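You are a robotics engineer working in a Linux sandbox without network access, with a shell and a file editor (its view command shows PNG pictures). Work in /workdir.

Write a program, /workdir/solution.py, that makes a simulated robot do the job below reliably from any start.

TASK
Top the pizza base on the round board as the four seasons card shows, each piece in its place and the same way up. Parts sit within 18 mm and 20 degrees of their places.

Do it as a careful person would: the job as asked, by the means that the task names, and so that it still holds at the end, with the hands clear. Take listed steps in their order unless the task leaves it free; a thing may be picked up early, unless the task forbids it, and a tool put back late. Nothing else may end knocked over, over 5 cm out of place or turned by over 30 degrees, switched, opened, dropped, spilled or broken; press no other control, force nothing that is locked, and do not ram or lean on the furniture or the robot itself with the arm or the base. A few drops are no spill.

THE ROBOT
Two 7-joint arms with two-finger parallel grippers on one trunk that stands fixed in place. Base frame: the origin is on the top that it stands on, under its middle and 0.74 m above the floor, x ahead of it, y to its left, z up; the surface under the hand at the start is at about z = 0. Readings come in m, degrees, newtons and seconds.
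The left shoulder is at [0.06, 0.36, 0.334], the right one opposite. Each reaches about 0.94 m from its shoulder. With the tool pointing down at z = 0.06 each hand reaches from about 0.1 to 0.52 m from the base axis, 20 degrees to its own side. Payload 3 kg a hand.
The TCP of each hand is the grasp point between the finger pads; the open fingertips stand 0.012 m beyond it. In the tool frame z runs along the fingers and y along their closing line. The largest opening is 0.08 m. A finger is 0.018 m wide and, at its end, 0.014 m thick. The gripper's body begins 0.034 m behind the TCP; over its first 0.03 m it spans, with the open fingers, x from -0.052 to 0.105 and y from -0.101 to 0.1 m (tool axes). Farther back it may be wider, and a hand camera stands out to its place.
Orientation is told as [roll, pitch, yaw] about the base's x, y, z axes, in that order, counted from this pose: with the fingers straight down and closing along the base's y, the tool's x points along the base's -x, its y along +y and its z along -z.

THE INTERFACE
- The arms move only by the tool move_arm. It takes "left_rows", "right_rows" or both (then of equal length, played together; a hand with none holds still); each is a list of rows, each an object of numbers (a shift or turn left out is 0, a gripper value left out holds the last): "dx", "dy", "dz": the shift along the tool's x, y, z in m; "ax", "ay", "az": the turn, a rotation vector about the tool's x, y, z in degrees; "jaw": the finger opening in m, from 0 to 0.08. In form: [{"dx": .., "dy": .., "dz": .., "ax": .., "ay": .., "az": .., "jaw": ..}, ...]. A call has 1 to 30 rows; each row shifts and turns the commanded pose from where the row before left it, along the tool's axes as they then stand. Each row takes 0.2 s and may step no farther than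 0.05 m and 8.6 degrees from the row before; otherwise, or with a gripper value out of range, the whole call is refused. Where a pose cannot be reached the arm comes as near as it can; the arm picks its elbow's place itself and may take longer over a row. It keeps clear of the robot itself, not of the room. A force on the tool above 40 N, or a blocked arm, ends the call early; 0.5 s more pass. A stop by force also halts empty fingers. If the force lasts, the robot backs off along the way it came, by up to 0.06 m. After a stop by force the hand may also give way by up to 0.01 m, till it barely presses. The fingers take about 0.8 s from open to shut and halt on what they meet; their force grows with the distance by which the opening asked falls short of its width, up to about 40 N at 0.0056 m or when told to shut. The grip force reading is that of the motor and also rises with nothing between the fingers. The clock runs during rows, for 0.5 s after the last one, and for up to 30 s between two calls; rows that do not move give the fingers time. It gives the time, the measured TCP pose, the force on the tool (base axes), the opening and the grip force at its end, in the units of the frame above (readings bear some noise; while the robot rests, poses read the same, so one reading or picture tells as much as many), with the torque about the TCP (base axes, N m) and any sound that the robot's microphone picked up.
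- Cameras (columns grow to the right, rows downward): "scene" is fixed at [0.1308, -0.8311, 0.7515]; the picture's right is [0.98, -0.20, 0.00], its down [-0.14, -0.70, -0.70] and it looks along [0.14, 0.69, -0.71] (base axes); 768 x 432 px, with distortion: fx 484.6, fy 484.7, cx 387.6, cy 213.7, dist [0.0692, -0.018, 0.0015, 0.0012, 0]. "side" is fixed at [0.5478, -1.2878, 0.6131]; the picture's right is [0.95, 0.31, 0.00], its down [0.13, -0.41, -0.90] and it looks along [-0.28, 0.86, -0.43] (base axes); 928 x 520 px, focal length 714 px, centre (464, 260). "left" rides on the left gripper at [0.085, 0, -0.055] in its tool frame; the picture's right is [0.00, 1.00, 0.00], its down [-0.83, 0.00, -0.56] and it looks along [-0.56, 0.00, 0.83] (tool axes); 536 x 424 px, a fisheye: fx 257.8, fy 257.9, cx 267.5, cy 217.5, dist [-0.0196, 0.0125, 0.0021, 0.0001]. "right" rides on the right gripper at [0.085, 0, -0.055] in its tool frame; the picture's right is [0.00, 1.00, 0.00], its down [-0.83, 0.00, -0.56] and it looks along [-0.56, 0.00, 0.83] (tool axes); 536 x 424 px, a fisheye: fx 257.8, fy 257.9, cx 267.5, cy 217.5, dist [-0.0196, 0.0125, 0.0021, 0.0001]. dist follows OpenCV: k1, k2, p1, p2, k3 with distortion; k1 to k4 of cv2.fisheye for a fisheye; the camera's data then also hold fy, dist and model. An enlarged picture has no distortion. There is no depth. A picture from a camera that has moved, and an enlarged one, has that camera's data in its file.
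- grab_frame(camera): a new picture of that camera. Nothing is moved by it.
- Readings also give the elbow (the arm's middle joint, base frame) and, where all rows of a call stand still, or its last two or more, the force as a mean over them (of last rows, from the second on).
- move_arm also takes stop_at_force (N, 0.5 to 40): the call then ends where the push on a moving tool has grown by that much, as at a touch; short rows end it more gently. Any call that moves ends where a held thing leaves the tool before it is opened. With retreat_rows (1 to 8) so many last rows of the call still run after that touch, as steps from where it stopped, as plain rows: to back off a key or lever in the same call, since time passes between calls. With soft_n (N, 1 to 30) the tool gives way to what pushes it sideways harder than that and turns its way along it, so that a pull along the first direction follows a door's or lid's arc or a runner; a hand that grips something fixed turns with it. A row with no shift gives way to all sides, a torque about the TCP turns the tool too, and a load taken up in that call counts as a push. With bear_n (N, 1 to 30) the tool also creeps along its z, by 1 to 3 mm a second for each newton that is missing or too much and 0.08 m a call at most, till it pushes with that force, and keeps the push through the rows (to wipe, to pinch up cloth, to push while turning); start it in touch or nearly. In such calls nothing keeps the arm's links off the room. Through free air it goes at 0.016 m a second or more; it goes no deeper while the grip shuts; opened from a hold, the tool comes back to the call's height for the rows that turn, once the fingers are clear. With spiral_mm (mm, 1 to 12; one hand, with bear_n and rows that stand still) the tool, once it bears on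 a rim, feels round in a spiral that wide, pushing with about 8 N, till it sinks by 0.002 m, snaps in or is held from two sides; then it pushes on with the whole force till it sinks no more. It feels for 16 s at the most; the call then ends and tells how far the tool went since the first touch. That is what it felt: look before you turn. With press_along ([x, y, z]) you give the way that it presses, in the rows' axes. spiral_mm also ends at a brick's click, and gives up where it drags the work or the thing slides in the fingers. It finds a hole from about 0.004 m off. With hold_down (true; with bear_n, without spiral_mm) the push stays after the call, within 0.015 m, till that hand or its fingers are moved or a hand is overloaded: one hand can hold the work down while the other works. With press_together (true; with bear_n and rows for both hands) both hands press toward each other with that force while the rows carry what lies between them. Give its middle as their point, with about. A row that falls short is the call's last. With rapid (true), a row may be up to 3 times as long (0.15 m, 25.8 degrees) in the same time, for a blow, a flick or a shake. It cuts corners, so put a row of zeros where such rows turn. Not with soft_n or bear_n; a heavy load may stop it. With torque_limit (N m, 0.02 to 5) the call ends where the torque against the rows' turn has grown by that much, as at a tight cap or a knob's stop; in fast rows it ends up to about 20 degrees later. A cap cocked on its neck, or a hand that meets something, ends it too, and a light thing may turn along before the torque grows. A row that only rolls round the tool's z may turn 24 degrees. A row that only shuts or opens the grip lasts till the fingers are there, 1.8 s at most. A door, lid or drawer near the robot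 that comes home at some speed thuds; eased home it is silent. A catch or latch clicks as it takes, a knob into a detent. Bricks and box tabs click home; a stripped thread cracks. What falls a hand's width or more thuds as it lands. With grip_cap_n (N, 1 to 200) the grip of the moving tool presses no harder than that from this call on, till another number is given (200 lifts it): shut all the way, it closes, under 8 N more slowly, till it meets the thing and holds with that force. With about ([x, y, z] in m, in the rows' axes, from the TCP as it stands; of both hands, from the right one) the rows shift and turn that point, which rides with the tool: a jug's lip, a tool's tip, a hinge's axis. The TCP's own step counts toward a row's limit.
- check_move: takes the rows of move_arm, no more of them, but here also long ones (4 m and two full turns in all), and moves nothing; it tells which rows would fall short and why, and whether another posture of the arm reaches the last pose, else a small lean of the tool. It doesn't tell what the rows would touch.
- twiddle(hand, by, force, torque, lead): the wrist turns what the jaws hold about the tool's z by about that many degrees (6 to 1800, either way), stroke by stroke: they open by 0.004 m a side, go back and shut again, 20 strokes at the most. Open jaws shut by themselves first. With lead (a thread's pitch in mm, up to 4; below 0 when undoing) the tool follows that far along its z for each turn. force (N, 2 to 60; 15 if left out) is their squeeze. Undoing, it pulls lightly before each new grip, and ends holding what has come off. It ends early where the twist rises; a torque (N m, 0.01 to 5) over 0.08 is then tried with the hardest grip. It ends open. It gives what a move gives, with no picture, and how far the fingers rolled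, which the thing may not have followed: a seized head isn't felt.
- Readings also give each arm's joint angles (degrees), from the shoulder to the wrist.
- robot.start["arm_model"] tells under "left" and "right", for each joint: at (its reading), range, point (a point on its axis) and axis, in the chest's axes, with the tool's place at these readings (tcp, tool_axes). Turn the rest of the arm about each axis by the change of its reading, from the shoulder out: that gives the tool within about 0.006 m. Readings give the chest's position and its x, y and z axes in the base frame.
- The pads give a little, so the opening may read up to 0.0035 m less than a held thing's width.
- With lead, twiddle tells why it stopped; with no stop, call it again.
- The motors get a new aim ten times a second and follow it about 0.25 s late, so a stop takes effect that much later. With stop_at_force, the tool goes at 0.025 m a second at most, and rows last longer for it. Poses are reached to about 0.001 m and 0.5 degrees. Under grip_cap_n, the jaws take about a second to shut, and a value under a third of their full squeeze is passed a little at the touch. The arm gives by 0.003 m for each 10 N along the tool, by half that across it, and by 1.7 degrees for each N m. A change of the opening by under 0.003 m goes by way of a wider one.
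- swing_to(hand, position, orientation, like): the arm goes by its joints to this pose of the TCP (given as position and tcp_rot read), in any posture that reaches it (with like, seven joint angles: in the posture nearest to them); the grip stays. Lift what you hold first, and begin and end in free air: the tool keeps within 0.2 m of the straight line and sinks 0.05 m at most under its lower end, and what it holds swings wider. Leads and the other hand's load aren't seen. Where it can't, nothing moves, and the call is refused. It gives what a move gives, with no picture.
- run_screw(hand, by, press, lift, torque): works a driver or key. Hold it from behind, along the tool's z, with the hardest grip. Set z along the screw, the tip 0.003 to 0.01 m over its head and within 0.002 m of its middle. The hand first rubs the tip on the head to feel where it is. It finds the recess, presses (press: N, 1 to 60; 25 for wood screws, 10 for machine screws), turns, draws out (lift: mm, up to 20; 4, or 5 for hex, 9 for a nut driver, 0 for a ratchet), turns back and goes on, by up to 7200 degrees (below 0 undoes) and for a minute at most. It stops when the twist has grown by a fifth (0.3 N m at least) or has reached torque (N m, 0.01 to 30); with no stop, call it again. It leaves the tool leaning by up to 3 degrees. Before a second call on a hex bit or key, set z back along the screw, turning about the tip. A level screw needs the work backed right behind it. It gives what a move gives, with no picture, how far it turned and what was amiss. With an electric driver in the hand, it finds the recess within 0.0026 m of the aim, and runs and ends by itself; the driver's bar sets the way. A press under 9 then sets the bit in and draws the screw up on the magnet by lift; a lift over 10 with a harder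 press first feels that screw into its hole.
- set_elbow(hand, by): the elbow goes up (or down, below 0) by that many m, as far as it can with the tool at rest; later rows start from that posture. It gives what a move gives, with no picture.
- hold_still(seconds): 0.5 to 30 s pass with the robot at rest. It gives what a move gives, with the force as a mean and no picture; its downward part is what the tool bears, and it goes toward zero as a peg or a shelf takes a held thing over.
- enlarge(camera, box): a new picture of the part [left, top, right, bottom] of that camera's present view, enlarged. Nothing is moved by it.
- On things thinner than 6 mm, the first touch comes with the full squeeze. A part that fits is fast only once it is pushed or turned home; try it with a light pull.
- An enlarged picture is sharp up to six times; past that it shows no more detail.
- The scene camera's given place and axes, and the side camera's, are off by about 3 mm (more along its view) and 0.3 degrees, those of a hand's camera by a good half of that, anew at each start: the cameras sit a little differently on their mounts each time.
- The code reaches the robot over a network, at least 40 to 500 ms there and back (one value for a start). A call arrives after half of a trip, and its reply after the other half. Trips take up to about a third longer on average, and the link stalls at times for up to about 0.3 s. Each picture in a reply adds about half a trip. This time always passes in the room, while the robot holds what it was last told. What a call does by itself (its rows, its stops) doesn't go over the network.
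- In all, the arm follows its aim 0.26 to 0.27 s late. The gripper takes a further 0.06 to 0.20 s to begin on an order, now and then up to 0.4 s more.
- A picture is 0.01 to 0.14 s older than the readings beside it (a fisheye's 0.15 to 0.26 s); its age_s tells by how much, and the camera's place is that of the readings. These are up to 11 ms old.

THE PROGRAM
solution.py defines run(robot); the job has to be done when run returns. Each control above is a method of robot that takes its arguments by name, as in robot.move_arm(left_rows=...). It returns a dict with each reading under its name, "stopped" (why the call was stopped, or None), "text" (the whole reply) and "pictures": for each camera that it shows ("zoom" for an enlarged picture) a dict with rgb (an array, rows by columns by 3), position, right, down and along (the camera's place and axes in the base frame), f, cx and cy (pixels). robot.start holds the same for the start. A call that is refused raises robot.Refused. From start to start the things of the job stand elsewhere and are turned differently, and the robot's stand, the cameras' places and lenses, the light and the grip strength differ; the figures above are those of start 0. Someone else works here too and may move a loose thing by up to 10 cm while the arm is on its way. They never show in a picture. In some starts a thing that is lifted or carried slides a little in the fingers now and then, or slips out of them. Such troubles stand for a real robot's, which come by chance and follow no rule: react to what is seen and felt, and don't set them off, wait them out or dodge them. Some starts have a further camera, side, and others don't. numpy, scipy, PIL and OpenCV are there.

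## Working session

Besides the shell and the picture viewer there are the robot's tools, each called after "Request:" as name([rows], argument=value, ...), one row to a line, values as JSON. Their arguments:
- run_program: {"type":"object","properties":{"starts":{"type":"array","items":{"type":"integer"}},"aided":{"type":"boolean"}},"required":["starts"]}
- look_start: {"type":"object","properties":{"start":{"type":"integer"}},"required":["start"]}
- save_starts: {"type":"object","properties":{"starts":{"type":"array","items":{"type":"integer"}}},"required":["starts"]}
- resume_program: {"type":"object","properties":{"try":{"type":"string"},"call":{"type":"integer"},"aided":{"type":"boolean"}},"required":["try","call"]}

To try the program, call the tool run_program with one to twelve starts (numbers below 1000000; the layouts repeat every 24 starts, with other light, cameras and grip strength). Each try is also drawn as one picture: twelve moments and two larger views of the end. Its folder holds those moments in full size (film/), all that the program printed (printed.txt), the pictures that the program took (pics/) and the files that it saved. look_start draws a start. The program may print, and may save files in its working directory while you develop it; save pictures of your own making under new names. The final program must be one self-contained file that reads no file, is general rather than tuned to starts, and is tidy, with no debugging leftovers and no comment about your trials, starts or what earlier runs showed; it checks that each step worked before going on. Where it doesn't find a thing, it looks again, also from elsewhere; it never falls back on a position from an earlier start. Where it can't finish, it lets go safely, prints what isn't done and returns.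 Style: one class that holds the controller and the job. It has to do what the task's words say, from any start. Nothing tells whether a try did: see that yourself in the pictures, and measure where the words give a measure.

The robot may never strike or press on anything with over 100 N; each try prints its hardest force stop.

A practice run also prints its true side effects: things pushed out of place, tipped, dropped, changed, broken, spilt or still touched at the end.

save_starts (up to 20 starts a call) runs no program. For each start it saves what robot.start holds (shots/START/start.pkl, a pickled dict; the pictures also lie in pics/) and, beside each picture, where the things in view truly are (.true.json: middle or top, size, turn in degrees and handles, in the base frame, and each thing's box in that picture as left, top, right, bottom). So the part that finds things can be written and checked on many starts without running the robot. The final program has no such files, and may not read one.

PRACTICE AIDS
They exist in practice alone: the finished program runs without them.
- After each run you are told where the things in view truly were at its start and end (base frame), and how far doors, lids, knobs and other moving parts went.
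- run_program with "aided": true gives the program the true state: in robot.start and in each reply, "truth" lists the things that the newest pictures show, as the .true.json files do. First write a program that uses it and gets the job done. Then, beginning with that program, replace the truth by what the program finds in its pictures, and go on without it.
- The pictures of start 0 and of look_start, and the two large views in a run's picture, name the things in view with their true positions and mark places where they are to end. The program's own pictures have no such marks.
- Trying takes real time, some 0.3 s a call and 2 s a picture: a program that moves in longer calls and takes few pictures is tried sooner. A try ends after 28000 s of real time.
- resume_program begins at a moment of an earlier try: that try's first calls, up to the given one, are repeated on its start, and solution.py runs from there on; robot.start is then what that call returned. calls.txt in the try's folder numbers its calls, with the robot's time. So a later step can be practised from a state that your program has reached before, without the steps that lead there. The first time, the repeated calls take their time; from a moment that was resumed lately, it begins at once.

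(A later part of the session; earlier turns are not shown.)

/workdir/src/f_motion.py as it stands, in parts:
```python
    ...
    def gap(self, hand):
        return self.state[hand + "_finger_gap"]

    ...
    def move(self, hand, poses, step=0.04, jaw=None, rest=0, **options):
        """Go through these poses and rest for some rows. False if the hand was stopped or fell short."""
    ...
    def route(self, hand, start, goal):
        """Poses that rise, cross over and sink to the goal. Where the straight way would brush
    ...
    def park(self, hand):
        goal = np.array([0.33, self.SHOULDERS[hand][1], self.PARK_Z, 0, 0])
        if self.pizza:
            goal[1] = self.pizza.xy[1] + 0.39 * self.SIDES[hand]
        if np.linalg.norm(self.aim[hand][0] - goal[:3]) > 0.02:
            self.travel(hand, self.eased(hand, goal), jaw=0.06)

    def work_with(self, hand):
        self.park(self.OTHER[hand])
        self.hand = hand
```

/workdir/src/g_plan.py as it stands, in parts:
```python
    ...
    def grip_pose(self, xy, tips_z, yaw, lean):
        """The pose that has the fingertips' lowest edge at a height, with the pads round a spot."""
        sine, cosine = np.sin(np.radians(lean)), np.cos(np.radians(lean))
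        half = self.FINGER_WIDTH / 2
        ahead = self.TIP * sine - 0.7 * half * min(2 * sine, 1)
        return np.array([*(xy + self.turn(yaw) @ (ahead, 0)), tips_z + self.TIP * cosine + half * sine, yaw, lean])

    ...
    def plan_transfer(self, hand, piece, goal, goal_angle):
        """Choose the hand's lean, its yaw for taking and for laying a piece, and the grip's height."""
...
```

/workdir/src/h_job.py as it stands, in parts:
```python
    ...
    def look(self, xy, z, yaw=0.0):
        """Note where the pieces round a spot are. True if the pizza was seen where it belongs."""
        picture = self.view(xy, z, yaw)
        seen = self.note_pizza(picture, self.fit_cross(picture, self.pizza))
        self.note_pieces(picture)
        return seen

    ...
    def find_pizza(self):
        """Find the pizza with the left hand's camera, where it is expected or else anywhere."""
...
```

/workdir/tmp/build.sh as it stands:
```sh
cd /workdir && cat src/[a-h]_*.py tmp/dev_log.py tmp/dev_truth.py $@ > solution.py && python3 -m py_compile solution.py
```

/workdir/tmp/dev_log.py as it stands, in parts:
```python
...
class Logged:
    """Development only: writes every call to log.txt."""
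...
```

Request:
run_program(starts=[71,41,1012], aided=true)

```text
start 71: the program ran to its end; ended at 507 s after 293 calls; force stops 0; side effects: seasons mozzarella1 broken; seasons mozzarella3 broken; picture: runs/035_start71/film.png
truly, at the start (base frame, m): mozzarella slice middle [0.262, -0.47, 0.015], turned -87.0 degrees; sausage slice middle [0.328, -0.467, 0.014], turned -50.0 degrees; sausage slice middle [0.394, -0.463, 0.014], turned -13.0 degrees; sausage slice middle [0.46, -0.46, 0.014], turned 24.0 degrees; mozzarella slice middle [0.192, 0.087, 0.015], turned -24.0 degrees; black olive middle [0.258, 0.094, 0.017], turned 13.0 degrees; black olive middle [0.324, 0.101, 0.017], turned 50.0 degrees; black olive middle [0.389, 0.107, 0.017], turned 87.0 degrees; mozzarella slice middle [0.196, 0.023, 0.015], turned 36.0 degrees; mushroom cap middle [0.262, 0.03, 0.016], turned 73.0 degrees; mushroom cap middle [0.327, 0.037, 0.016], turned 110.0 degrees; mushroom cap middle [0.393, 0.043, 0.016], turned 147.0 degrees; mozzarella slice middle [0.262, -0.406, 0.015], turned 93.0 degrees; tomato half middle [0.328, -0.403, 0.016], turned 130.0 degrees; tomato half middle [0.393, -0.399, 0.016], turned 167.0 degrees; tomato half middle [0.459, -0.396, 0.016], turned -156.0 degrees
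truly, at the end (base frame, m): mozzarella slice middle [0.263, -0.47, 0.015], turned -85.0 degrees; sausage slice middle [0.328, -0.467, 0.014], turned -50.0 degrees; sausage slice middle [0.394, -0.463, 0.014], turned -13.0 degrees; sausage slice middle [0.46, -0.46, 0.014], turned 24.0 degrees; mozzarella slice middle [0.194, 0.086, 0.015], turned -20.0 degrees; black olive middle [0.258, 0.094, 0.017], turned 13.0 degrees; black olive middle [0.324, 0.101, 0.017], turned 50.0 degrees; black olive middle [0.389, 0.107, 0.017], turned 87.0 degrees; mozzarella slice middle [0.195, 0.023, 0.015], turned 35.0 degrees; mushroom cap middle [0.262, 0.03, 0.016], turned 73.0 degrees; mushroom cap middle [0.327, 0.037, 0.016], turned 110.0 degrees; mushroom cap middle [0.393, 0.043, 0.016], turned 147.0 degrees; mozzarella slice middle [0.261, -0.406, 0.015], turned 99.0 degrees; tomato half middle [0.328, -0.403, 0.016], turned 130.0 degrees; tomato half middle [0.393, -0.399, 0.016], turned 167.0 degrees; tomato half middle [0.459, -0.396, 0.016], turned -156.0 degrees

start 41: the program ran to its end; ended at 576 s after 298 calls; force stops 0; side effects: seasons mozzarella2 broken; picture: runs/035_start41/film.png
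truly, at the start (base frame, m): mozzarella slice middle [0.242, -0.465, 0.015], turned -88.0 degrees; sausage slice middle [0.308, -0.463, 0.014], turned -51.0 degrees; sausage slice middle [0.374, -0.461, 0.014], turned -14.0 degrees; sausage slice middle [0.44, -0.459, 0.014], turned 23.0 degrees; mozzarella slice middle [0.19, 0.116, 0.015], turned -33.0 degrees; black olive middle [0.256, 0.112, 0.017], turned 4.0 degrees; black olive middle [0.322, 0.109, 0.017], turned 41.0 degrees; black olive middle [0.388, 0.105, 0.017], turned 78.0 degrees; mozzarella slice middle [0.183, 0.052, 0.015], turned 27.0 degrees; mushroom cap middle [0.249, 0.049, 0.016], turned 64.0 degrees; mushroom cap middle [0.315, 0.045, 0.016], turned 101.0 degrees; mushroom cap middle [0.381, 0.041, 0.016], turned 138.0 degrees; mozzarella slice middle [0.243, -0.401, 0.015], turned 92.0 degrees; tomato half middle [0.309, -0.399, 0.016], turned 129.0 degrees; tomato half middle [0.375, -0.397, 0.016], turned 166.0 degrees; tomato half middle [0.441, -0.395, 0.016], turned -157.0 degrees
truly, at the end (base frame, m): mozzarella slice middle [0.242, -0.465, 0.015], turned -86.0 degrees; sausage slice middle [0.308, -0.463, 0.014], turned -51.0 degrees; sausage slice middle [0.374, -0.461, 0.014], turned -14.0 degrees; sausage slice middle [0.44, -0.459, 0.014], turned 23.0 degrees; mozzarella slice middle [0.217, 0.102, 0.015], turned -30.0 degrees; black olive middle [0.256, 0.112, 0.017], turned 4.0 degrees; black olive middle [0.322, 0.109, 0.017], turned 41.0 degrees; black olive middle [0.388, 0.105, 0.017], turned 78.0 degrees; mozzarella slice middle [0.183, 0.052, 0.015], turned 25.0 degrees; mushroom cap middle [0.249, 0.049, 0.016], turned 64.0 degrees; mushroom cap middle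 [0.315, 0.045, 0.016], turned 101.0 degrees; mushroom cap middle [0.381, 0.041, 0.016], turned 138.0 degrees; mozzarella slice middle [0.242, -0.402, 0.015], turned 91.0 degrees; tomato half middle [0.309, -0.399, 0.016], turned 129.0 degrees; tomato half middle [0.375, -0.397, 0.016], turned 166.0 degrees; tomato half middle [0.441, -0.395, 0.016], turned -157.0 degrees

start 1012: the program ran to its end; ended at 762 s after 395 calls; force stops 0; side effects: seasons mozzarella1 broken; picture: runs/035_start1012/film.png
truly, at the start (base frame, m): mozzarella slice middle [0.23, -0.485, 0.015], turned -90.0 degrees; sausage slice middle [0.296, -0.484, 0.014], turned -53.0 degrees; sausage slice middle [0.362, -0.484, 0.014], turned -16.0 degrees; sausage slice middle [0.428, -0.484, 0.014], turned 21.0 degrees; mozzarella slice middle [0.248, 0.099, 0.015], turned -27.0 degrees; black olive middle [0.314, 0.103, 0.017], turned 10.0 degrees; black olive middle [0.38, 0.106, 0.017], turned 47.0 degrees; black olive middle [0.446, 0.109, 0.017], turned 84.0 degrees; mozzarella slice middle [0.248, 0.035, 0.015], turned 33.0 degrees; mushroom cap middle [0.314, 0.039, 0.016], turned 70.0 degrees; mushroom cap middle [0.38, 0.042, 0.016], turned 107.0 degrees; mushroom cap middle [0.446, 0.045, 0.016], turned 144.0 degrees; mozzarella slice middle [0.233, -0.421, 0.015], turned 90.0 degrees; tomato half middle [0.299, -0.42, 0.016], turned 127.0 degrees; tomato half middle [0.365, -0.42, 0.016], turned 164.0 degrees; tomato half middle [0.431, -0.42, 0.016], turned -159.0 degrees
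truly, at the end (base frame, m): mozzarella slice middle [0.23, -0.486, 0.015], turned -86.0 degrees; sausage slice middle [0.296, -0.484, 0.014], turned -53.0 degrees; sausage slice middle [0.362, -0.484, 0.014], turned -16.0 degrees; sausage slice middle [0.428, -0.484, 0.014], turned 21.0 degrees; mozzarella slice middle [0.246, 0.099, 0.015], turned -32.0 degrees; black olive middle [0.314, 0.103, 0.017], turned 10.0 degrees; black olive middle [0.38, 0.106, 0.017], turned 47.0 degrees; black olive middle [0.446, 0.109, 0.017], turned 84.0 degrees; mozzarella slice middle [0.249, 0.034, 0.015], turned 36.0 degrees; mushroom cap middle [0.314, 0.039, 0.016], turned 70.0 degrees; mushroom cap middle [0.38, 0.042, 0.016], turned 107.0 degrees; mushroom cap middle [0.446, 0.045, 0.016], turned 144.0 degrees; mozzarella slice middle [0.234, -0.422, 0.015], turned 91.0 degrees; tomato half middle [0.299, -0.42, 0.016], turned 127.0 degrees; tomato half middle [0.365, -0.42, 0.016], turned 164.0 degrees; tomato half middle [0.431, -0.42, 0.016], turned -159.0 degrees
```

```bash
cd /workdir; for f in runs/035*/closures.txt; do echo $f; grep " - " $f | cut -d' ' -f4 | tr '\n' ' '; echo; grep -v " - " $f | sort -s -k3,3 | cut -d' ' -f3- | paste - - ; done
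```

```text
runs/035_start1012/closures.txt
2.5:36.3/0.8 3.0:35.0/1.0 3.1:34.8/0.9 2.1:36.6/0.7 2.0:35.7/1.1 2.1:36.5/0.7 2.1:36.6/1.0 2.0:36.8/0.6 2.0:35.1/1.2 2.1:36.6/0.5 2.0:35.2/1.0 2.2:36.6/0.5 2.5:35.3/1.0 2.0:35.7/1.5 2.2:35.1/0.9 2.3:34.9/0.8 2.2:34.5/1.4 2.0:35.5/0.1 2.1:35.2/0.7 2.3:35.0/1.1 2.0:35.3/1.1 2.4:36.1/0.8 2.1:34.9/1.2 2.3:35.2/0.9 2.9:35.8/0.8 2.3:35.0/1.0 2.1:36.5/0.2 2.6:35.0/1.3 2.5:35.4/0.6 2.8:35.3/1.0 2.3:36.0/0.7 2.1:35.5/0.0 2.3:35.1/0.6 2.3:35.3/0.7 2.4:35.0/0.6 2.5:34.5/0.8 
B 2.9:33.7/1.5 1.7:33.5/0.3 1.7:33.5/0.9 1.7:33.5/1.0	B 2.3:32.9/1.1 1.6:33.2/1.2 1.7:33.2/0.8 1.7:33.2/1.5
B 2.5:33.2/1.0 1.6:33.2/1.2 1.7:33.2/1.9 1.7:33.2/0.9	B 2.5:32.5/0.7 1.6:32.5/1.0 1.7:32.5/1.2 1.7:32.5/0.7
B 3.0:32.4/1.1 1.7:32.3/1.1 1.7:32.3/0.4 1.6:32.3/0.3	B 2.8:32.6/0.6 1.7:32.2/0.5 1.7:32.2/1.2 1.6:32.2/0.5
B 2.3:33.1/1.2 1.7:28.2/3.2 1.6:28.6/3.3 1.7:28.6/3.7	B 2.2:32.2/1.1 1.7:29.3/2.7 1.7:29.3/2.9 1.7:28.8/3.0
B 3.0:31.6/0.1 1.7:31.9/3.0 1.7:31.9/2.8 1.6:31.9/2.3	B 2.2:34.0/0.8 2.3:29.0/3.8 1.7:29.6/3.1 1.7:29.7/3.2
B 2.4:34.1/0.8 2.2:29.1/4.9 1.7:29.7/3.8 2.2:29.9/3.4	B 2.9:30.0/2.2 1.7:30.3/2.5 1.7:30.3/3.3 1.6:30.2/2.7
B 2.3:32.3/1.4 1.7:32.1/1.1 1.6:32.1/0.7 1.7:32.0/1.0	B 2.3:33.3/1.0 1.7:31.7/1.7 1.6:31.5/1.7 1.7:31.5/1.2
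B 2.5:32.4/1.2 1.6:32.4/1.6 1.7:32.4/0.6 1.7:32.4/1.2	B 2.7:32.7/0.9 1.7:32.5/1.5 1.7:32.7/1.1 1.6:32.7/1.0
B 2.9:33.7/3.5 2.2:30.0/15.1 1.6:30.4/4.8 1.7:30.4/4.9	B 2.7:34.6/5.8 1.7:33.4/2.2 1.6:33.2/1.6 1.7:33.2/2.0
B 2.7:33.9/2.3 1.6:33.8/2.5 1.7:33.8/1.9 1.6:33.8/2.2	B 2.9:34.2/4.2 1.6:33.5/2.0 1.7:33.5/1.9 1.7:33.5/1.7
N 2.3:33.1/1.5 1.7:32.9/1.1 1.7:32.9/1.1 1.6:32.9/1.3	N 2.3:33.4/1.5 1.7:33.3/0.7 1.6:33.3/1.2 1.7:33.3/0.7
N 3.0:34.1/0.4 2.2:28.6/4.1 1.7:29.4/3.7 1.7:29.5/3.9	N 2.7:32.7/2.1 1.6:32.7/0.8 1.7:32.7/0.9 1.6:32.7/0.7
N 3.5:28.1/4.8 2.2:28.8/3.5 1.6:29.2/3.5 1.7:29.2/3.0	N 3.6:29.7/1.8 1.7:29.3/3.3 1.7:29.3/2.8 1.6:29.3/3.0
N 2.3:31.9/1.1 1.7:31.9/0.6 1.6:31.9/1.1 1.7:31.9/0.9	N 2.4:34.3/1.0 1.7:34.3/1.4 1.7:34.3/0.7 1.7:34.3/0.3
N 3.2:33.3/1.1 1.7:33.4/0.9 1.7:33.4/1.0 1.6:33.4/0.4	N 3.2:33.0/0.7 1.7:32.4/0.7 1.7:32.4/1.3 1.7:32.4/1.0
N 2.5:32.5/1.2 1.6:32.5/1.0 1.7:32.5/0.3 1.7:32.5/0.6	N 2.2:32.2/1.2 1.7:32.5/1.2 1.6:32.5/0.7 1.7:32.5/0.3
N 2.3:32.1/1.4 1.7:32.1/1.0 1.6:32.1/0.9 1.7:32.1/0.6	N 3.1:29.9/8.7 1.6:29.0/3.5 2.3:29.3/3.9 1.7:29.3/3.7
N 3.1:33.6/1.3 1.9:31.5/2.8 2.2:31.5/3.4 1.7:31.6/3.4	N 2.2:33.5/4.7 1.7:32.9/2.5 1.7:32.9/2.1 1.7:32.9/2.3
N 2.4:34.2/5.7 1.7:33.2/2.4 1.7:33.2/2.0 1.7:33.2/2.1	N 2.1:35.5/6.3 1.7:33.1/2.1 1.6:33.1/2.2 1.7:33.1/2.7
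N 2.5:35.6/5.1 1.7:33.1/2.2 1.7:33.1/2.4 1.7:33.1/2.4	S 2.7:32.9/9.1 1.6:29.9/3.7 1.7:30.2/3.5 1.7:30.2/3.5
S 2.5:33.3/1.4 1.6:33.3/0.8 1.7:33.3/0.9 1.7:33.3/0.7	S 2.4:33.5/0.7 1.7:33.5/0.9 1.6:33.5/0.7 1.7:33.5/0.4
S 2.4:34.0/0.2 1.7:29.6/3.1 1.7:29.7/3.2 1.6:29.7/3.2	S 3.0:29.3/0.5 2.2:28.7/3.6 2.3:29.1/3.3 1.7:29.1/3.8
S 2.5:32.4/1.5 1.7:32.4/0.7 1.6:32.3/0.5 1.7:32.3/0.6	S 2.3:32.9/1.0 1.7:31.5/1.4 1.6:31.5/1.3 1.7:31.5/1.5
S 2.5:32.3/0.8 1.7:32.2/1.0 1.7:32.2/0.8 1.6:32.2/0.6	S 2.7:31.8/5.5 1.6:28.8/3.7 1.7:29.6/2.9 2.2:29.9/3.4
S 2.3:32.9/1.1 1.7:32.8/0.9 1.6:32.8/0.9 1.7:32.8/0.8	S 4.0:29.7/10.5 1.7:28.8/4.1 2.1:29.2/3.6 1.7:29.5/3.6
S 2.2:31.9/1.8 1.7:31.8/1.3 1.7:31.8/1.1 1.6:31.8/1.6	S 2.5:33.6/0.8 1.6:29.6/3.4 1.7:29.6/3.4 1.7:29.6/3.4
S 2.4:33.7/0.7 1.7:32.8/1.3 1.7:32.8/0.3 1.6:32.8/1.0	S 3.1:30.6/1.6 1.7:30.4/2.5 1.6:30.4/3.0 1.8:30.4/2.9
S 2.3:34.5/3.0 1.6:34.0/2.3 1.7:33.8/2.2 1.7:33.8/1.7	S 2.8:32.8/4.7 1.7:31.1/3.2 2.2:31.6/3.0 1.7:31.7/3.8
S 2.3:33.9/5.5 1.7:32.9/2.7 1.7:32.8/2.1 1.6:32.8/2.4	S 2.9:32.5/13.7 1.6:31.0/4.0 1.7:31.7/3.6 1.7:31.7/3.7
S 2.7:33.1/3.5 1.7:32.9/2.5 1.7:32.9/2.7 1.6:32.9/2.5	S 3.0:33.9/6.9 2.2:29.2/0.9 1.6:31.6/3.8 1.7:31.5/3.6
runs/035_start41/closures.txt
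2.0:35.8/1.3 2.1:35.3/0.5 2.5:35.3/0.8 2.4:34.9/1.3 2.4:34.9/0.7 2.1:34.9/0.9 2.2:35.2/0.8 2.8:34.8/1.0 2.5:34.7/1.2 2.1:34.8/0.8 2.2:35.5/0.7 2.0:36.5/0.0 2.1:35.7/0.7 2.2:35.7/1.3 2.6:35.3/0.7 2.0:36.2/1.0 2.2:36.3/0.6 2.3:35.9/1.4 2.5:35.1/1.3 2.3:35.6/1.1 2.5:35.8/1.3 2.3:36.2/0.0 2.9:36.1/0.4 2.5:36.2/0.8 2.1:36.5/0.4 2.3:36.6/0.5 2.0:35.5/1.5 2.4:35.3/1.3 2.4:35.4/1.5 2.3:35.3/1.5 
B 2.6:31.5/9.8 1.6:32.0/3.7 1.7:32.0/3.6 1.7:32.0/3.7	B 2.9:33.2/4.4 2.6:29.5/4.2 1.6:29.5/3.7 1.7:29.5/3.7
B 2.3:34.0/1.2 1.7:33.9/0.5 1.6:33.9/0.5 1.7:33.9/0.9	B 2.7:33.6/1.0 1.6:33.8/0.7 1.7:33.8/0.5 1.7:33.8/0.6
B 2.6:33.9/1.1 2.2:29.7/3.8 1.7:30.1/3.3 1.6:30.1/3.4	B 2.5:33.5/0.8 1.6:33.5/0.8 1.7:33.5/0.5 1.7:33.5/1.4
B 3.1:31.5/9.0 1.6:30.6/2.6 1.6:30.6/2.4 1.7:30.6/3.0	B 2.7:33.4/1.1 1.6:33.3/0.5 1.7:33.3/0.3 1.7:33.3/0.7
B 2.5:34.0/0.9 1.7:34.3/1.3 1.6:34.3/1.3 1.7:34.3/1.0	B 2.4:34.1/1.1 1.7:34.1/0.4 1.6:34.1/0.6 1.7:34.1/1.2
B 2.4:34.0/4.2 1.7:33.0/1.9 1.6:33.0/2.1 1.7:33.0/2.4	B 3.5:33.0/3.2 1.7:30.9/4.2 1.7:30.7/4.6 1.6:30.8/3.7
B 2.4:34.6/2.9 1.7:34.0/2.5 1.7:34.3/1.8 1.7:34.3/1.3	B 2.4:34.9/5.3 1.7:33.7/2.4 1.7:33.7/2.4 1.7:33.7/2.3
N 2.9:32.7/12.2 2.2:32.2/2.7 1.7:32.0/3.2 2.2:32.3/2.8	N 2.8:30.7/13.1 1.7:29.8/3.3 2.2:30.3/3.7 1.7:30.3/2.8
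N 2.2:33.2/5.8 2.2:28.4/11.2 1.7:29.6/3.5 1.7:29.8/4.2	N 2.4:33.7/0.3 1.7:33.6/0.7 1.6:33.6/0.8 1.7:33.6/1.1
N 3.0:29.7/6.6 2.2:29.7/2.9 1.7:29.8/3.2 1.7:29.8/3.3	N 3.1:32.6/1.1 1.6:33.0/1.3 1.7:33.0/1.2 1.6:33.0/1.3
N 2.5:33.0/0.7 1.7:32.8/0.8 1.7:32.8/0.6 1.6:32.8/0.6	N 3.0:30.1/8.0 2.2:29.2/3.2 1.6:30.0/3.9 2.3:29.9/3.2
N 2.8:31.9/2.7 2.3:31.0/3.6 1.6:31.6/3.5 1.7:31.6/3.6	N 2.9:31.8/0.6 2.2:31.9/3.4 1.6:31.9/3.3 1.7:31.9/3.1
N 2.2:34.3/1.5 1.7:34.2/1.0 1.7:34.3/1.9 1.6:34.3/1.3	N 2.8:34.4/1.1 1.7:34.5/1.5 1.7:34.5/0.8 1.6:34.5/1.1
N 2.6:34.2/1.3 1.7:34.2/1.8 1.6:34.2/1.2 1.7:34.2/0.9	N 3.1:32.8/10.0 1.7:32.2/4.0 1.7:32.2/3.3 1.7:32.2/3.3
S 4.1:0.0/6.1 1.6:0.0/6.1 1.7:0.0/6.0 1.6:0.0/6.3	S 2.8:33.8/11.9 2.2:30.9/3.4 2.3:31.3/3.5 1.6:31.3/3.6
S 2.2:34.3/0.8 1.7:33.4/1.1 1.7:33.4/0.9 1.7:33.4/0.5	S 2.4:33.3/0.8 1.7:33.5/1.1 1.6:33.5/1.0 1.7:33.5/0.5
S 3.0:31.3/6.9 1.7:30.5/3.1 1.6:30.5/2.7 1.7:30.5/2.5	S 2.9:34.2/0.6 1.7:31.1/2.2 1.6:31.1/2.4 1.7:31.1/1.9
S 2.3:33.8/1.2 1.7:33.1/0.7 1.7:33.1/0.8 1.7:33.1/0.7	S 2.6:31.5/13.9 1.7:30.2/3.3 1.7:30.1/3.0 1.6:30.1/3.4
S 3.2:32.1/1.1 1.6:32.1/3.2 1.7:32.1/3.2 1.6:32.1/3.4	S 2.9:32.6/7.4 1.6:30.7/3.4 1.7:31.7/3.3 1.6:32.0/3.4
S 2.2:34.3/1.9 1.7:34.2/1.3 1.7:34.2/1.4 1.6:34.2/1.1	S 2.1:35.1/7.4 1.7:32.9/1.7 1.6:32.9/2.3 1.7:32.9/2.0
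S 2.5:33.5/3.5 1.7:33.0/2.0 1.6:33.0/1.9 1.6:33.0/2.3	S 2.1:35.2/1.9 1.6:35.2/1.3 1.7:35.2/1.0 1.7:35.2/1.2
S 2.8:34.1/5.5 1.7:33.0/3.1 1.7:33.0/2.4 1.6:33.0/2.4	
runs/035_start71/closures.txt
1.9:35.6/0.5 2.3:34.9/0.9 2.1:34.7/0.1 2.1:35.4/0.8 2.1:35.5/0.9 1.9:35.1/0.8 2.1:35.7/0.6 2.3:35.9/0.8 2.5:34.8/0.5 2.2:35.4/0.6 1.9:35.6/0.5 2.1:34.8/0.7 1.9:35.4/0.5 2.1:35.2/0.8 2.1:35.3/0.9 3.0:35.9/1.5 1.9:35.9/0.4 2.1:35.9/1.3 2.9:36.0/0.5 1.9:35.3/1.0 2.1:35.7/1.2 2.2:36.0/0.6 2.1:36.1/1.5 2.1:35.2/0.9 2.2:36.0/0.7 2.1:35.6/1.1 2.0:36.2/0.4 2.5:35.5/0.9 2.1:35.7/1.1 2.5:34.5/1.1 1.9:34.8/1.0 1.9:35.2/0.9 1.9:35.8/0.5 1.9:34.8/1.0 2.4:34.5/1.4 2.1:34.8/1.4 2.5:35.8/0.3 1.9:36.2/0.7 2.1:34.9/0.7 2.9:34.5/1.3 
B 2.6:31.7/4.2 1.5:31.5/2.9 1.5:31.5/2.6 1.5:31.5/2.8	B 3.7:30.6/4.4 2.1:26.0/12.9 2.0:26.8/4.7 1.5:26.8/4.8
B 2.1:34.4/1.5 1.5:34.2/1.3 1.5:34.2/1.4 1.5:34.2/1.3	B 3.4:34.2/0.8 1.5:34.2/1.2 1.5:34.2/1.2 1.5:34.2/1.7
B 1.9:34.0/6.3 1.5:33.1/2.2 1.5:33.1/2.0 1.5:33.1/2.1	B 2.1:34.4/1.2 1.5:34.4/1.1 1.5:34.4/1.5 1.5:34.4/0.8
B 2.3:31.8/4.3 1.5:31.1/2.2 1.5:31.1/1.2 1.5:31.1/2.2	B 2.3:32.9/0.7 1.5:32.9/0.7 1.5:32.9/1.4 1.5:32.9/0.3
B 2.2:33.0/1.1 1.6:33.0/0.8 1.5:33.0/0.7 1.5:33.0/0.6	B 2.1:32.8/0.8 1.5:32.8/1.0 1.5:32.8/0.6 1.5:32.8/0.9
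B 2.5:32.3/7.4 1.5:30.7/2.5 1.5:30.7/2.4 1.5:30.7/2.3	B 2.3:33.9/3.0 1.5:33.7/1.4 1.5:33.7/1.3 1.5:33.7/1.6
N 2.3:33.4/1.4 1.5:33.5/1.0 1.5:34.0/1.3 1.4:34.0/1.0	N 2.1:34.3/1.1 1.5:34.3/1.3 1.5:34.3/0.9 1.5:34.3/0.9
N 2.3:34.1/1.5 1.5:34.1/1.7 1.5:34.2/0.9 1.5:34.2/1.4	N 1.9:35.5/6.9 1.5:33.0/2.3 1.5:33.0/2.0 1.5:33.0/2.1
N 2.1:34.3/1.4 1.5:34.3/1.2 1.5:34.4/1.7 1.5:34.4/1.5	N 2.5:34.3/6.4 1.5:33.4/2.5 1.5:33.4/2.7 1.5:33.4/2.2
N 2.7:32.9/1.1 1.5:32.9/0.5 1.5:32.9/0.2 1.5:32.9/1.2	N 2.3:32.1/1.0 1.5:32.1/1.2 1.5:32.1/1.5 1.5:32.1/1.8
N 2.1:32.1/1.1 1.5:32.1/1.4 1.5:32.1/1.3 1.5:32.1/1.4	N 3.1:32.1/0.3 1.5:32.2/0.9 1.5:32.2/0.8 1.5:32.2/1.1
N 2.3:32.0/1.8 1.5:32.0/0.1 1.5:32.0/1.2 1.5:32.0/1.8	N 2.5:33.1/4.7 1.5:32.2/2.6 1.5:32.4/2.6 1.5:32.4/3.2
S 3.0:33.9/1.1 1.5:33.9/1.4 1.5:33.9/0.7 1.5:33.9/1.5	S 2.2:33.5/1.0 1.5:33.5/1.2 1.4:33.5/1.1 1.6:33.5/0.7
S 2.3:34.6/8.0 1.5:32.9/2.4 1.5:32.9/1.8 1.5:32.9/1.6	S 1.9:33.5/4.0 1.5:32.8/1.9 1.5:32.8/2.3 1.5:32.8/2.1
S 2.9:32.7/6.2 1.5:31.9/3.1 1.5:31.9/2.8 1.5:31.9/3.3	S 1.9:34.3/4.9 1.5:33.2/2.2 1.5:33.2/2.0 1.5:33.2/2.0
S 3.1:30.6/9.2 1.5:29.5/4.0 1.5:29.5/4.4 1.5:29.5/3.7	S 2.7:32.6/1.2 1.5:32.5/1.0 1.5:32.5/1.0 1.5:32.5/1.1
S 2.8:30.7/3.2 1.5:30.7/2.2 1.5:30.5/3.1 1.5:30.5/2.7	S 2.1:32.4/1.2 1.5:32.4/1.7 1.5:32.4/1.1 1.5:32.4/0.9
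S 2.5:31.6/4.2 1.5:30.8/1.4 1.5:30.9/2.6 1.5:31.1/1.4	S 2.1:33.5/0.5 2.0:26.9/12.8 2.1:27.2/4.3 1.5:27.4/3.7
S 2.7:32.9/5.5 1.5:31.1/4.0 1.5:31.0/4.1 2.1:31.1/4.2	S 2.7:33.0/3.1 1.5:32.7/2.5 1.5:32.7/2.5 1.5:32.7/2.3
```

```bash
cd /workdir; python3 - <<'E'
import glob
for f in sorted(glob.glob('runs/035*/closures.txt')):
    print(f); line=''
    for l in open(f):
        p=l.split(); v=[x.split(':')[1] for x in p[3:]]
        if p[1]=='0': print(line); line='  %s: '%p[0]
        g=[float(x.split('/')[0]) for x in v]
        line+=(v[0]+'>'+v[1]+' ' if min(g)<31.5 else '%.1f '%g[-1])
    print(line)
E
```

```text
runs/035_start1012/closures.txt

  left: 36.3 32.9/9.1>29.9/3.7 33.5 32.9 33.3 33.2 33.3 33.5 33.2 34.1/0.4>28.6/4.1 34.0/0.2>29.6/3.1 32.5 32.7 29.3/0.5>28.7/3.6 32.3 28.1/4.8>28.8/3.5 32.3 32.2 29.7/1.8>29.3/3.3 31.5 33.1/1.2>28.2/3.2 31.9 32.2 32.2/1.1>29.3/2.7 
  left: 31.9 35.0 34.3 34.8 31.8/5.5>28.8/3.7 34.0/0.8>29.0/3.8 33.4 32.8 34.1/0.8>29.1/4.9 32.4 29.7/10.5>28.8/4.1 30.0/2.2>30.3/2.5 32.5 31.8 32.0 32.5 33.6/0.8>29.6/3.4 31.5 32.1 32.8 32.4 29.9/8.7>29.0/3.5 30.6/1.6>30.4/2.5 32.7 
  right: 36.6 35.7 36.5 36.6 36.8 35.1 36.6 31.6 35.2 36.6 33.8 35.3 35.7 33.7/3.5>30.0/15.1 35.1 32.9 34.9 32.8/4.7>31.1/3.2 34.5 33.2 35.5 33.2 35.2 32.8 
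  right: 35.0 35.3 36.1 32.5/13.7>31.0/4.0 34.9 35.2 35.8 35.0 36.5 35.0 33.8 35.4 33.1 35.3 36.0 35.5 35.1 35.3 32.9 33.5 33.1 33.9/6.9>29.2/0.9 35.0 34.5 
runs/035_start41/closures.txt

  left: 0.0/6.1>0.0/6.1 
  left: 35.8 32.0 32.3 33.8/11.9>30.9/3.4 33.2/4.4>29.5/4.2 30.7/13.1>29.8/3.3 33.4 33.9 33.2/5.8>28.4/11.2 33.5 33.8 33.6 31.3/6.9>30.5/3.1 33.9/1.1>29.7/3.8 29.7/6.6>29.7/2.9 34.2/0.6>31.1/2.2 33.5 33.0 33.1 31.5/9.0>30.6/2.6 32.8 31.5/13.9>30.2/3.3 33.3 30.1/8.0>29.2/3.2 
  right: 31.9/2.7>31.0/3.6 32.1 34.3 31.9 35.3 35.3 32.6/7.4>30.7/3.4 34.9 34.9 34.9 35.2 34.1 34.3 34.8 34.2 33.0 34.5 34.7 34.8 32.9 33.0/3.2>30.9/4.2 34.2 35.5 33.0 
  right: 36.5 35.7 35.2 35.7 35.3 36.2 36.3 35.9 35.1 35.6 35.8 36.2 34.3 36.1 32.2 33.0 36.2 36.5 36.6 35.5 35.3 35.4 33.7 35.3 
runs/035_start71/closures.txt

  left: 35.6 33.9 34.9 31.5 34.0 34.7 33.5 30.6/4.4>26.0/12.9 
  left: 35.4 35.5 34.2 34.3 32.9 35.1 35.7 34.2 34.2 32.8 35.9 33.1 34.8 35.4 35.6 34.8 35.4 33.0 35.2 31.9 34.4 34.4 33.2 35.3 
  right: 35.9 35.9 35.9 36.0 33.4 35.3 30.6/9.2>29.5/4.0 31.8/4.3>31.1/2.2 32.9 32.5 32.9 32.1 30.7/3.2>30.7/2.2 33.0 32.1 32.4 32.8 32.2 31.6/4.2>30.8/1.4 32.3/7.4>30.7/2.5 32.0 33.5/0.5>26.9/12.8 
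  right: 35.7 36.0 36.1 35.2 36.0 35.6 36.2 35.5 35.7 32.9/5.5>31.1/4.0 33.7 32.4 34.5 34.8 35.2 35.8 34.8 34.5 34.8 32.7 35.8 36.2 34.9 34.5 
```

```bash
cd /workdir; cat >> tmp/mstat.py <<'E'
print()
S=sorted(rows,key=lambda r:(r[4][-1][1]>2.6,-r[4][-1][0]))
print(' | '.join('%.1f/%.1f>%s%s'%(*r[4][-1],','.join('%.1f'%a[0] for k,a in enumerate(r[5]) if k==0 or abs(a[0]-r[5][k-1][0])>0.6),' SLIP' if r[6] else '') for r in S))
E
python3 tmp/mstat.py '028*' '029*' '030*' | tail -1
```

```text
36.5/0.4>19.8 SLIP | 36.5/0.7>30.9 | 36.4/0.4>35.1 | 36.2/1.7>36.2,23.3 SLIP | 36.1/0.6>35.1 | 36.1/1.0>32.5,31.6 | 35.9/0.9>35.9 | 35.9/1.6>35.8 | 35.8/0.5>21.7 SLIP | 35.8/1.6>35.8 | 35.7/0.9>35.7 | 35.7/1.6>35.7 | 35.6/0.7>35.4,34.0 | 35.5/1.8>35.5,34.6 | 35.4/0.3>35.4 | 35.4/1.4>35.4 | 35.4/1.6>35.3 | 35.4/1.6>35.4,34.5 | 35.3/1.6>35.3 | 35.3/1.7>35.2 | 35.2/2.3>35.0 | 35.0/1.7>35.0 | 34.9/1.1>34.9 | 34.9/1.3>34.9 | 34.9/1.0>23.3 SLIP | 34.9/0.9>23.5 SLIP | 34.8/1.6>34.8 | 34.8/1.0>34.8 | 34.8/1.0>34.7 | 34.7/0.6>34.6 | 34.7/1.4>34.7 | 34.7/0.9>34.7 | 34.7/1.1>34.7 | 34.7/1.3>22.1 SLIP | 34.6/1.6>34.6 | 34.6/1.2>34.5 | 34.5/2.4>34.0 | 34.4/0.5>34.5 | 34.4/1.2>34.4 | 34.3/1.0>34.3 | 34.3/1.7>34.5 | 34.2/0.0>31.9,32.5 | 34.0/1.1>33.3 | 34.0/1.1>33.9 | 33.9/2.1>33.9 | 33.9/1.3>33.9 | 33.9/1.2>33.9 | 33.8/1.3>33.8 | 33.7/1.4>34.0 | 33.7/1.7>33.7 | 33.6/1.4>32.7 | 33.4/0.7>33.4 | 33.2/1.9>33.9 | 33.1/2.3>33.0 | 32.9/1.8>32.9 | 32.5/2.4>32.5 | 31.0/0.1>31.8 | 30.9/1.8>32.9 | 35.4/5.6>34.0 | 35.3/6.7>24.6 SLIP | 35.2/7.3>22.7 SLIP | 35.2/7.6>33.5 | 35.0/3.6>34.3 | 34.9/6.7>21.2 SLIP | 34.8/5.3>34.1 | 34.8/6.3>33.9 | 34.8/3.3>34.1 | 34.7/5.6>32.8 | 34.7/6.0>27.3 SLIP | 34.6/3.4>34.0 | 34.5/5.5>33.6 | 34.5/9.1>33.0 | 34.2/3.6>33.7 | 34.2/4.2>33.5 | 34.1/5.0>33.3 | 34.1/7.3>34.1 | 34.0/3.6>32.1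 | 33.8/3.9>32.6 | 33.8/3.3>32.0 | 33.7/5.2>32.2 | 33.6/8.2>32.9 | 33.6/3.1>33.7 | 33.5/4.6>29.6 | 33.4/7.4>32.7 | 33.4/7.7>32.1 | 33.4/7.6>32.8 | 33.3/8.5>31.1 | 33.3/4.1>32.8 | 33.2/6.3>32.4 | 33.1/13.0>31.1 | 33.1/6.3>32.2 | 33.0/6.0>32.3 | 32.9/4.7>32.7 | 32.9/6.0>32.1 | 32.7/5.2>32.7,15.7 SLIP | 32.7/6.8>31.8 | 32.7/10.4>32.4 | 32.6/4.3>31.4 | 32.6/9.7>33.9 | 32.5/2.8>32.5 | 32.5/7.7>32.2 | 32.3/4.7>32.1 | 32.2/6.6>30.9 | 32.2/15.1>30.7 | 32.1/3.1>31.9 | 32.1/8.4>30.3 | 32.0/9.4>31.7 | 31.7/10.8>31.3 | 31.7/11.0>32.5 | 31.7/7.3>32.2 | 31.6/14.5>31.1 | 31.6/5.7>31.2 | 31.4/12.7>29.8 | 30.9/7.5>31.9
```

```bash
cd /workdir; cat > tmp/probe_mozz2.py <<'E'

import time
class Probe(Dev):
    USE_TRUTH = True
    def run(self):
        self.find_pizza(); self.look(self.pizza.xy, 0.2)
        for hand in self.SIDES: self.trays[hand] = Record(xy=self.pizza.xy + (0, 0.26 * self.SIDES[hand]), angle=0)
        pieces = sorted((p for p in self.pieces if p.kind == 'mozzarella'), key=lambda p: -p.xy[1])
        f = open('closures.txt', 'w')
        for n, piece in enumerate(pieces):
            hand = 'left' if piece.xy[1] > self.pizza.xy[1] else 'right'
            self.work_with(hand)
            piece.floor = self.TRAY_Z
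            plan = self.plan_transfer(hand, piece, piece.xy, 0)
            pose = lambda z: self.grip_pose(plan.origin, z, plan.take_yaw, plan.lean)
            self.move(hand, self.route(hand, self.pose(hand), pose(0.03)), jaw=0.051, grip_cap_n=200)
            self.move(hand, [pose(plan.take_z + 0.0005)], step=0.003, stop_at_force=3)
            def rd():
                dt = self.state['t'] - self.t0; self.t0 = self.state['t']
                return '%.1f:%.1f/%.1f' % (dt, self.gap(hand) * 1000, self.state[hand + '_grip_force'])
            sign = 1
            for i in range(10):
                self.move(hand, [], jaw=0.058); self.t0 = self.state['t']
                sign = -sign
                self.state = self.robot.move_arm(**{hand + '_rows': [{'dx': 0.0005 * sign, 'jaw': 0.0}]}, grip_cap_n=1)
                out = [rd()]
                time.sleep(3.0); self.t0 += 3
                for k in range(3):
                    sign = -sign
                    self.state = self.robot.move_arm(**{hand + '_rows': [{'dx': 0.0005 * sign}]})
                    out.append(rd())
                f.write('%s %d %s\n' % (hand, i, ' '.join(out))); f.flush()
                if self.gap(hand) < 0.030: break
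            self.move(hand, [], jaw=0.044); self.move(hand, [pose(0.035)])
        self.park(self.hand)

def run(robot):
    Probe(Logged(robot)).run()
E
sh tmp/build.sh tmp/probe_mozz2.py
```

```text
(no output)
```

Request:
run_program(starts=[71,1012], aided=true)

```text
start 71: the program ran to its end; ended at 365 s after 193 calls; force stops 0; side effects: seasons mozzarella3 broken; picture: runs/036_start71/film.png
truly, at the start (base frame, m): mozzarella slice middle [0.262, -0.47, 0.015], turned -87.0 degrees; sausage slice middle [0.328, -0.467, 0.014], turned -50.0 degrees; sausage slice middle [0.394, -0.463, 0.014], turned -13.0 degrees; sausage slice middle [0.46, -0.46, 0.014], turned 24.0 degrees; mozzarella slice middle [0.192, 0.087, 0.015], turned -24.0 degrees; black olive middle [0.258, 0.094, 0.017], turned 13.0 degrees; black olive middle [0.324, 0.101, 0.017], turned 50.0 degrees; black olive middle [0.389, 0.107, 0.017], turned 87.0 degrees; mozzarella slice middle [0.196, 0.023, 0.015], turned 36.0 degrees; mushroom cap middle [0.262, 0.03, 0.016], turned 73.0 degrees; mushroom cap middle [0.327, 0.037, 0.016], turned 110.0 degrees; mushroom cap middle [0.393, 0.043, 0.016], turned 147.0 degrees; mozzarella slice middle [0.262, -0.406, 0.015], turned 93.0 degrees; tomato half middle [0.328, -0.403, 0.016], turned 130.0 degrees; tomato half middle [0.393, -0.399, 0.016], turned 167.0 degrees; tomato half middle [0.459, -0.396, 0.016], turned -156.0 degrees
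truly, at the end (base frame, m): mozzarella slice middle [0.261, -0.47, 0.015], turned -85.0 degrees; sausage slice middle [0.328, -0.467, 0.014], turned -50.0 degrees; sausage slice middle [0.394, -0.463, 0.014], turned -13.0 degrees; sausage slice middle [0.46, -0.46, 0.014], turned 24.0 degrees; mozzarella slice middle [0.192, 0.086, 0.015], turned -20.0 degrees; black olive middle [0.258, 0.094, 0.017], turned 13.0 degrees; black olive middle [0.324, 0.101, 0.017], turned 50.0 degrees; black olive middle [0.389, 0.107, 0.017], turned 87.0 degrees; mozzarella slice middle [0.193, 0.024, 0.015], turned 40.0 degrees; mushroom cap middle [0.262, 0.03, 0.016], turned 73.0 degrees; mushroom cap middle [0.327, 0.037, 0.016], turned 110.0 degrees; mushroom cap middle [0.393, 0.043, 0.016], turned 147.0 degrees; mozzarella slice middle [0.261, -0.406, 0.015], turned 94.0 degrees; tomato half middle [0.328, -0.403, 0.016], turned 130.0 degrees; tomato half middle [0.393, -0.399, 0.016], turned 167.0 degrees; tomato half middle [0.459, -0.396, 0.016], turned -156.0 degrees

start 1012: the program ran to its end; ended at 455 s after 218 calls; force stops 0; side effects: none; picture: runs/036_start1012/film.png
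truly, at the start (base frame, m): mozzarella slice middle [0.23, -0.485, 0.015], turned -90.0 degrees; sausage slice middle [0.296, -0.484, 0.014], turned -53.0 degrees; sausage slice middle [0.362, -0.484, 0.014], turned -16.0 degrees; sausage slice middle [0.428, -0.484, 0.014], turned 21.0 degrees; mozzarella slice middle [0.248, 0.099, 0.015], turned -27.0 degrees; black olive middle [0.314, 0.103, 0.017], turned 10.0 degrees; black olive middle [0.38, 0.106, 0.017], turned 47.0 degrees; black olive middle [0.446, 0.109, 0.017], turned 84.0 degrees; mozzarella slice middle [0.248, 0.035, 0.015], turned 33.0 degrees; mushroom cap middle [0.314, 0.039, 0.016], turned 70.0 degrees; mushroom cap middle [0.38, 0.042, 0.016], turned 107.0 degrees; mushroom cap middle [0.446, 0.045, 0.016], turned 144.0 degrees; mozzarella slice middle [0.233, -0.421, 0.015], turned 90.0 degrees; tomato half middle [0.299, -0.42, 0.016], turned 127.0 degrees; tomato half middle [0.365, -0.42, 0.016], turned 164.0 degrees; tomato half middle [0.431, -0.42, 0.016], turned -159.0 degrees
truly, at the end (base frame, m): mozzarella slice middle [0.227, -0.485, 0.015], turned -88.0 degrees; sausage slice middle [0.296, -0.484, 0.014], turned -53.0 degrees; sausage slice middle [0.362, -0.484, 0.014], turned -16.0 degrees; sausage slice middle [0.428, -0.484, 0.014], turned 21.0 degrees; mozzarella slice middle [0.248, 0.097, 0.015], turned -29.0 degrees; black olive middle [0.314, 0.103, 0.017], turned 10.0 degrees; black olive middle [0.38, 0.106, 0.017], turned 47.0 degrees; black olive middle [0.446, 0.109, 0.017], turned 84.0 degrees; mozzarella slice middle [0.242, 0.035, 0.015], turned 32.0 degrees; mushroom cap middle [0.314, 0.039, 0.016], turned 70.0 degrees; mushroom cap middle [0.38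, 0.042, 0.016], turned 107.0 degrees; mushroom cap middle [0.446, 0.045, 0.016], turned 144.0 degrees; mozzarella slice middle [0.228, -0.422, 0.015], turned 91.0 degrees; tomato half middle [0.299, -0.42, 0.016], turned 127.0 degrees; tomato half middle [0.365, -0.42, 0.016], turned 164.0 degrees; tomato half middle [0.431, -0.42, 0.016], turned -159.0 degrees
```

```bash
cd /workdir; for f in $(ls -d runs/* | tail -2); do echo $f; cat $f/closures.txt | paste - -; done
```

```text
runs/036_start1012
left 0 2.8:35.2/1.3 1.1:35.5/1.0 1.0:35.5/0.5 1.1:35.5/1.5	left 1 2.7:35.5/1.2 1.0:35.5/0.9 1.1:35.5/0.9 1.1:35.5/0.7
left 2 2.6:36.8/0.5 1.1:32.7/2.7 1.1:32.7/3.3 1.0:32.7/3.2	left 3 2.7:36.7/0.5 1.0:33.5/1.9 1.1:33.5/2.0 1.1:33.5/1.3
left 4 2.5:36.5/0.8 1.1:36.5/1.0 1.6:34.7/1.0 1.0:34.7/1.5	left 5 3.3:33.8/4.8 1.0:29.5/3.2 1.1:30.1/4.0 1.1:30.3/3.6
left 6 2.7:33.6/0.8 1.1:33.7/0.9 1.0:33.7/0.8 1.1:33.7/0.6	left 7 2.9:32.8/1.4 1.0:32.8/0.7 1.1:32.8/1.2 1.0:32.8/1.2
left 8 2.9:33.9/0.7 1.6:30.0/3.4 1.0:29.9/3.3 1.1:29.9/3.6	left 0 2.7:35.8/0.4 1.1:31.2/4.0 1.0:31.6/4.1 1.1:31.6/3.5
left 1 4.1:30.6/3.8 1.1:31.3/4.2 1.7:31.6/3.6 1.1:31.7/3.1	left 2 2.8:34.8/1.2 1.1:34.8/1.3 1.1:34.8/1.1 1.0:34.8/1.2
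left 3 3.4:34.7/1.2 1.1:34.6/1.0 1.3:34.6/0.5 1.1:34.6/0.5	left 4 3.5:33.0/1.3 1.1:32.6/2.2 1.1:32.6/2.6 1.0:32.6/2.2
left 5 3.2:33.2/5.2 1.6:29.3/4.3 1.0:29.8/3.5 1.6:30.2/3.1	left 6 3.8:31.8/2.3 1.1:31.7/2.0 1.0:31.7/1.4 1.1:31.7/1.6
left 7 3.7:30.6/9.2 1.1:30.1/3.3 1.0:30.1/3.6 1.7:30.0/3.6	left 8 3.6:30.3/9.1 1.1:30.4/3.1 1.1:30.4/3.5 1.0:30.4/2.8
left 9 2.9:33.6/0.5 1.1:29.9/3.3 1.0:30.0/3.5 1.6:30.3/3.9	right 0 2.9:35.1/1.5 1.1:35.1/1.2 1.1:35.1/1.1 1.1:35.1/1.2
right 1 2.7:35.1/0.8 1.1:35.1/0.8 1.1:35.2/1.2 1.0:35.2/1.0	right 2 2.7:36.4/0.7 1.0:31.7/3.5 1.1:31.8/4.0 1.1:31.8/3.6
right 3 2.7:34.7/4.5 1.1:33.7/2.0 1.1:33.7/1.8 1.0:33.7/2.4	right 4 3.9:33.0/1.9 1.1:32.7/2.5 1.1:32.7/2.5 1.0:32.7/2.7
right 5 2.8:34.8/5.5 1.0:33.6/2.3 1.1:33.6/1.9 1.1:33.6/1.5	right 6 2.7:35.9/0.6 1.1:35.9/1.1 1.0:35.9/0.5 1.1:35.9/0.2
right 7 2.4:34.5/4.4 1.1:33.8/1.1 1.1:33.8/1.8 1.0:33.8/2.0	right 8 2.7:35.1/1.4 1.0:35.1/1.3 1.1:35.1/1.2 1.1:35.1/1.5
right 9 2.3:34.8/5.2 1.1:33.8/1.5 1.0:33.8/2.0 1.1:33.8/2.6	right 0 2.5:36.7/0.2 1.1:34.9/1.7 1.0:34.9/1.2 1.1:34.9/1.0
right 1 2.6:35.2/1.8 1.1:35.1/1.5 1.1:35.1/1.0 1.1:35.1/1.1	right 2 2.5:36.2/0.6 1.1:36.2/0.2 1.0:36.2/0.8 1.1:36.2/0.1
right 3 2.6:35.3/0.9 1.1:35.3/1.3 1.1:35.3/1.2 1.0:35.3/0.9	right 4 2.7:36.2/0.3 1.0:31.6/3.6 1.1:32.0/3.3 1.1:32.0/3.2
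right 5 2.6:36.1/0.7 1.1:36.1/0.7 1.1:36.1/0.3 1.0:36.1/0.5	right 6 3.1:35.6/1.6 1.1:35.6/1.0 1.0:35.6/0.5 1.1:35.6/1.0
right 7 3.0:35.5/1.2 1.1:35.4/0.9 1.1:35.6/1.3 1.1:35.6/0.8	right 8 2.6:35.8/0.8 1.1:35.8/1.1 1.1:35.8/0.7 1.0:35.8/0.6
right 9 3.3:33.6/3.6 1.0:33.3/2.3 1.1:33.3/2.1 1.1:33.3/1.7	
runs/036_start71
left 0 2.7:34.5/1.0 0.9:34.5/1.3 0.9:34.5/1.0 0.9:34.5/1.0	left 1 2.5:33.9/0.8 0.9:33.9/1.2 0.9:33.9/1.2 0.9:33.9/1.3
left 2 2.4:33.4/3.8 0.9:32.5/1.9 0.9:32.5/1.6 0.9:32.5/1.6	left 3 2.5:33.8/1.0 0.9:33.8/1.2 0.9:33.8/0.9 0.9:33.8/0.8
left 4 2.5:34.0/0.8 0.9:34.0/1.0 0.9:34.0/0.6 0.9:34.0/0.9	left 5 2.7:35.3/1.0 0.9:34.6/1.0 0.9:34.6/0.8 0.9:34.6/1.1
left 6 3.7:31.0/11.5 0.9:29.6/3.5 0.9:29.6/3.8 0.9:29.6/4.1	left 0 2.9:34.7/0.8 0.9:34.7/1.2 0.9:34.7/0.1 0.9:34.7/0.8
left 1 3.0:33.4/5.2 0.8:32.3/2.0 1.0:32.3/1.7 0.9:32.3/2.7	left 2 2.7:33.6/5.1 0.9:32.4/1.5 0.9:32.4/2.1 0.9:32.4/2.0
left 3 2.9:33.9/1.5 0.9:33.9/1.4 0.9:33.9/1.3 0.9:33.9/0.9	left 4 2.5:34.4/0.9 0.9:34.4/0.8 0.9:34.4/0.9 0.9:34.4/0.8
left 5 2.5:33.7/1.3 1.0:33.7/1.4 0.9:33.7/1.3 0.9:33.7/1.6	left 6 2.5:34.6/1.2 0.9:34.6/0.7 0.9:34.6/1.2 0.9:34.6/1.1
left 7 2.3:34.5/6.1 0.9:32.2/2.6 0.9:32.2/2.2 0.9:32.2/2.4	left 8 2.9:33.9/0.9 0.9:33.9/1.4 0.9:33.9/1.7 0.9:33.9/1.1
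left 9 2.5:34.7/0.6 0.9:31.3/3.6 0.9:31.3/2.7 0.9:31.3/3.7	right 0 2.5:35.2/1.5 0.9:35.0/1.7 0.9:35.0/1.0 0.9:35.0/1.4
right 1 2.7:34.8/5.1 0.9:33.8/2.0 0.9:33.8/1.8 0.9:33.8/2.0	right 2 2.2:35.8/0.8 0.9:36.1/0.4 1.0:36.1/0.6 0.9:36.1/0.8
right 3 3.3:33.2/4.7 0.9:32.6/2.9 0.9:32.7/3.5 0.9:32.7/2.6	right 4 2.6:34.4/2.9 1.0:34.0/1.7 0.9:34.0/2.0 0.9:34.0/1.5
right 5 2.3:36.1/0.9 0.9:36.1/1.1 0.9:36.1/1.0 0.9:36.1/0.8	right 6 2.3:36.5/0.9 1.4:28.3/4.2 0.9:28.4/4.3 0.9:28.7/3.7
right 0 3.0:33.1/4.0 0.9:32.8/3.0 0.9:32.8/3.1 0.9:32.8/2.5	right 1 2.5:34.5/5.1 0.9:33.4/1.9 0.9:33.4/2.1 0.9:33.4/1.7
right 2 3.6:33.4/5.0 0.9:32.6/2.5 1.0:32.6/2.9 0.9:32.6/2.8	right 3 2.9:36.0/1.0 1.0:36.0/0.5 0.9:35.8/0.7 0.9:35.9/0.9
right 4 3.0:35.0/0.8 0.9:31.2/3.8 0.9:31.5/3.4 0.9:31.5/4.1	right 5 2.5:34.8/1.6 0.9:34.8/1.0 0.9:34.8/1.3 0.9:34.8/0.7
right 6 3.2:32.6/7.8 0.9:31.8/3.6 0.9:31.8/3.6 0.9:31.8/3.2	right 7 2.3:34.2/5.2 0.9:33.5/2.2 0.9:33.5/1.0 0.9:33.5/1.8
right 8 2.5:34.6/1.1 0.9:34.6/1.3 0.9:34.6/1.2 0.9:34.6/1.0	right 9 2.5:35.7/0.1 0.9:30.4/4.6 0.9:30.3/3.3 0.9:30.5/3.6
```

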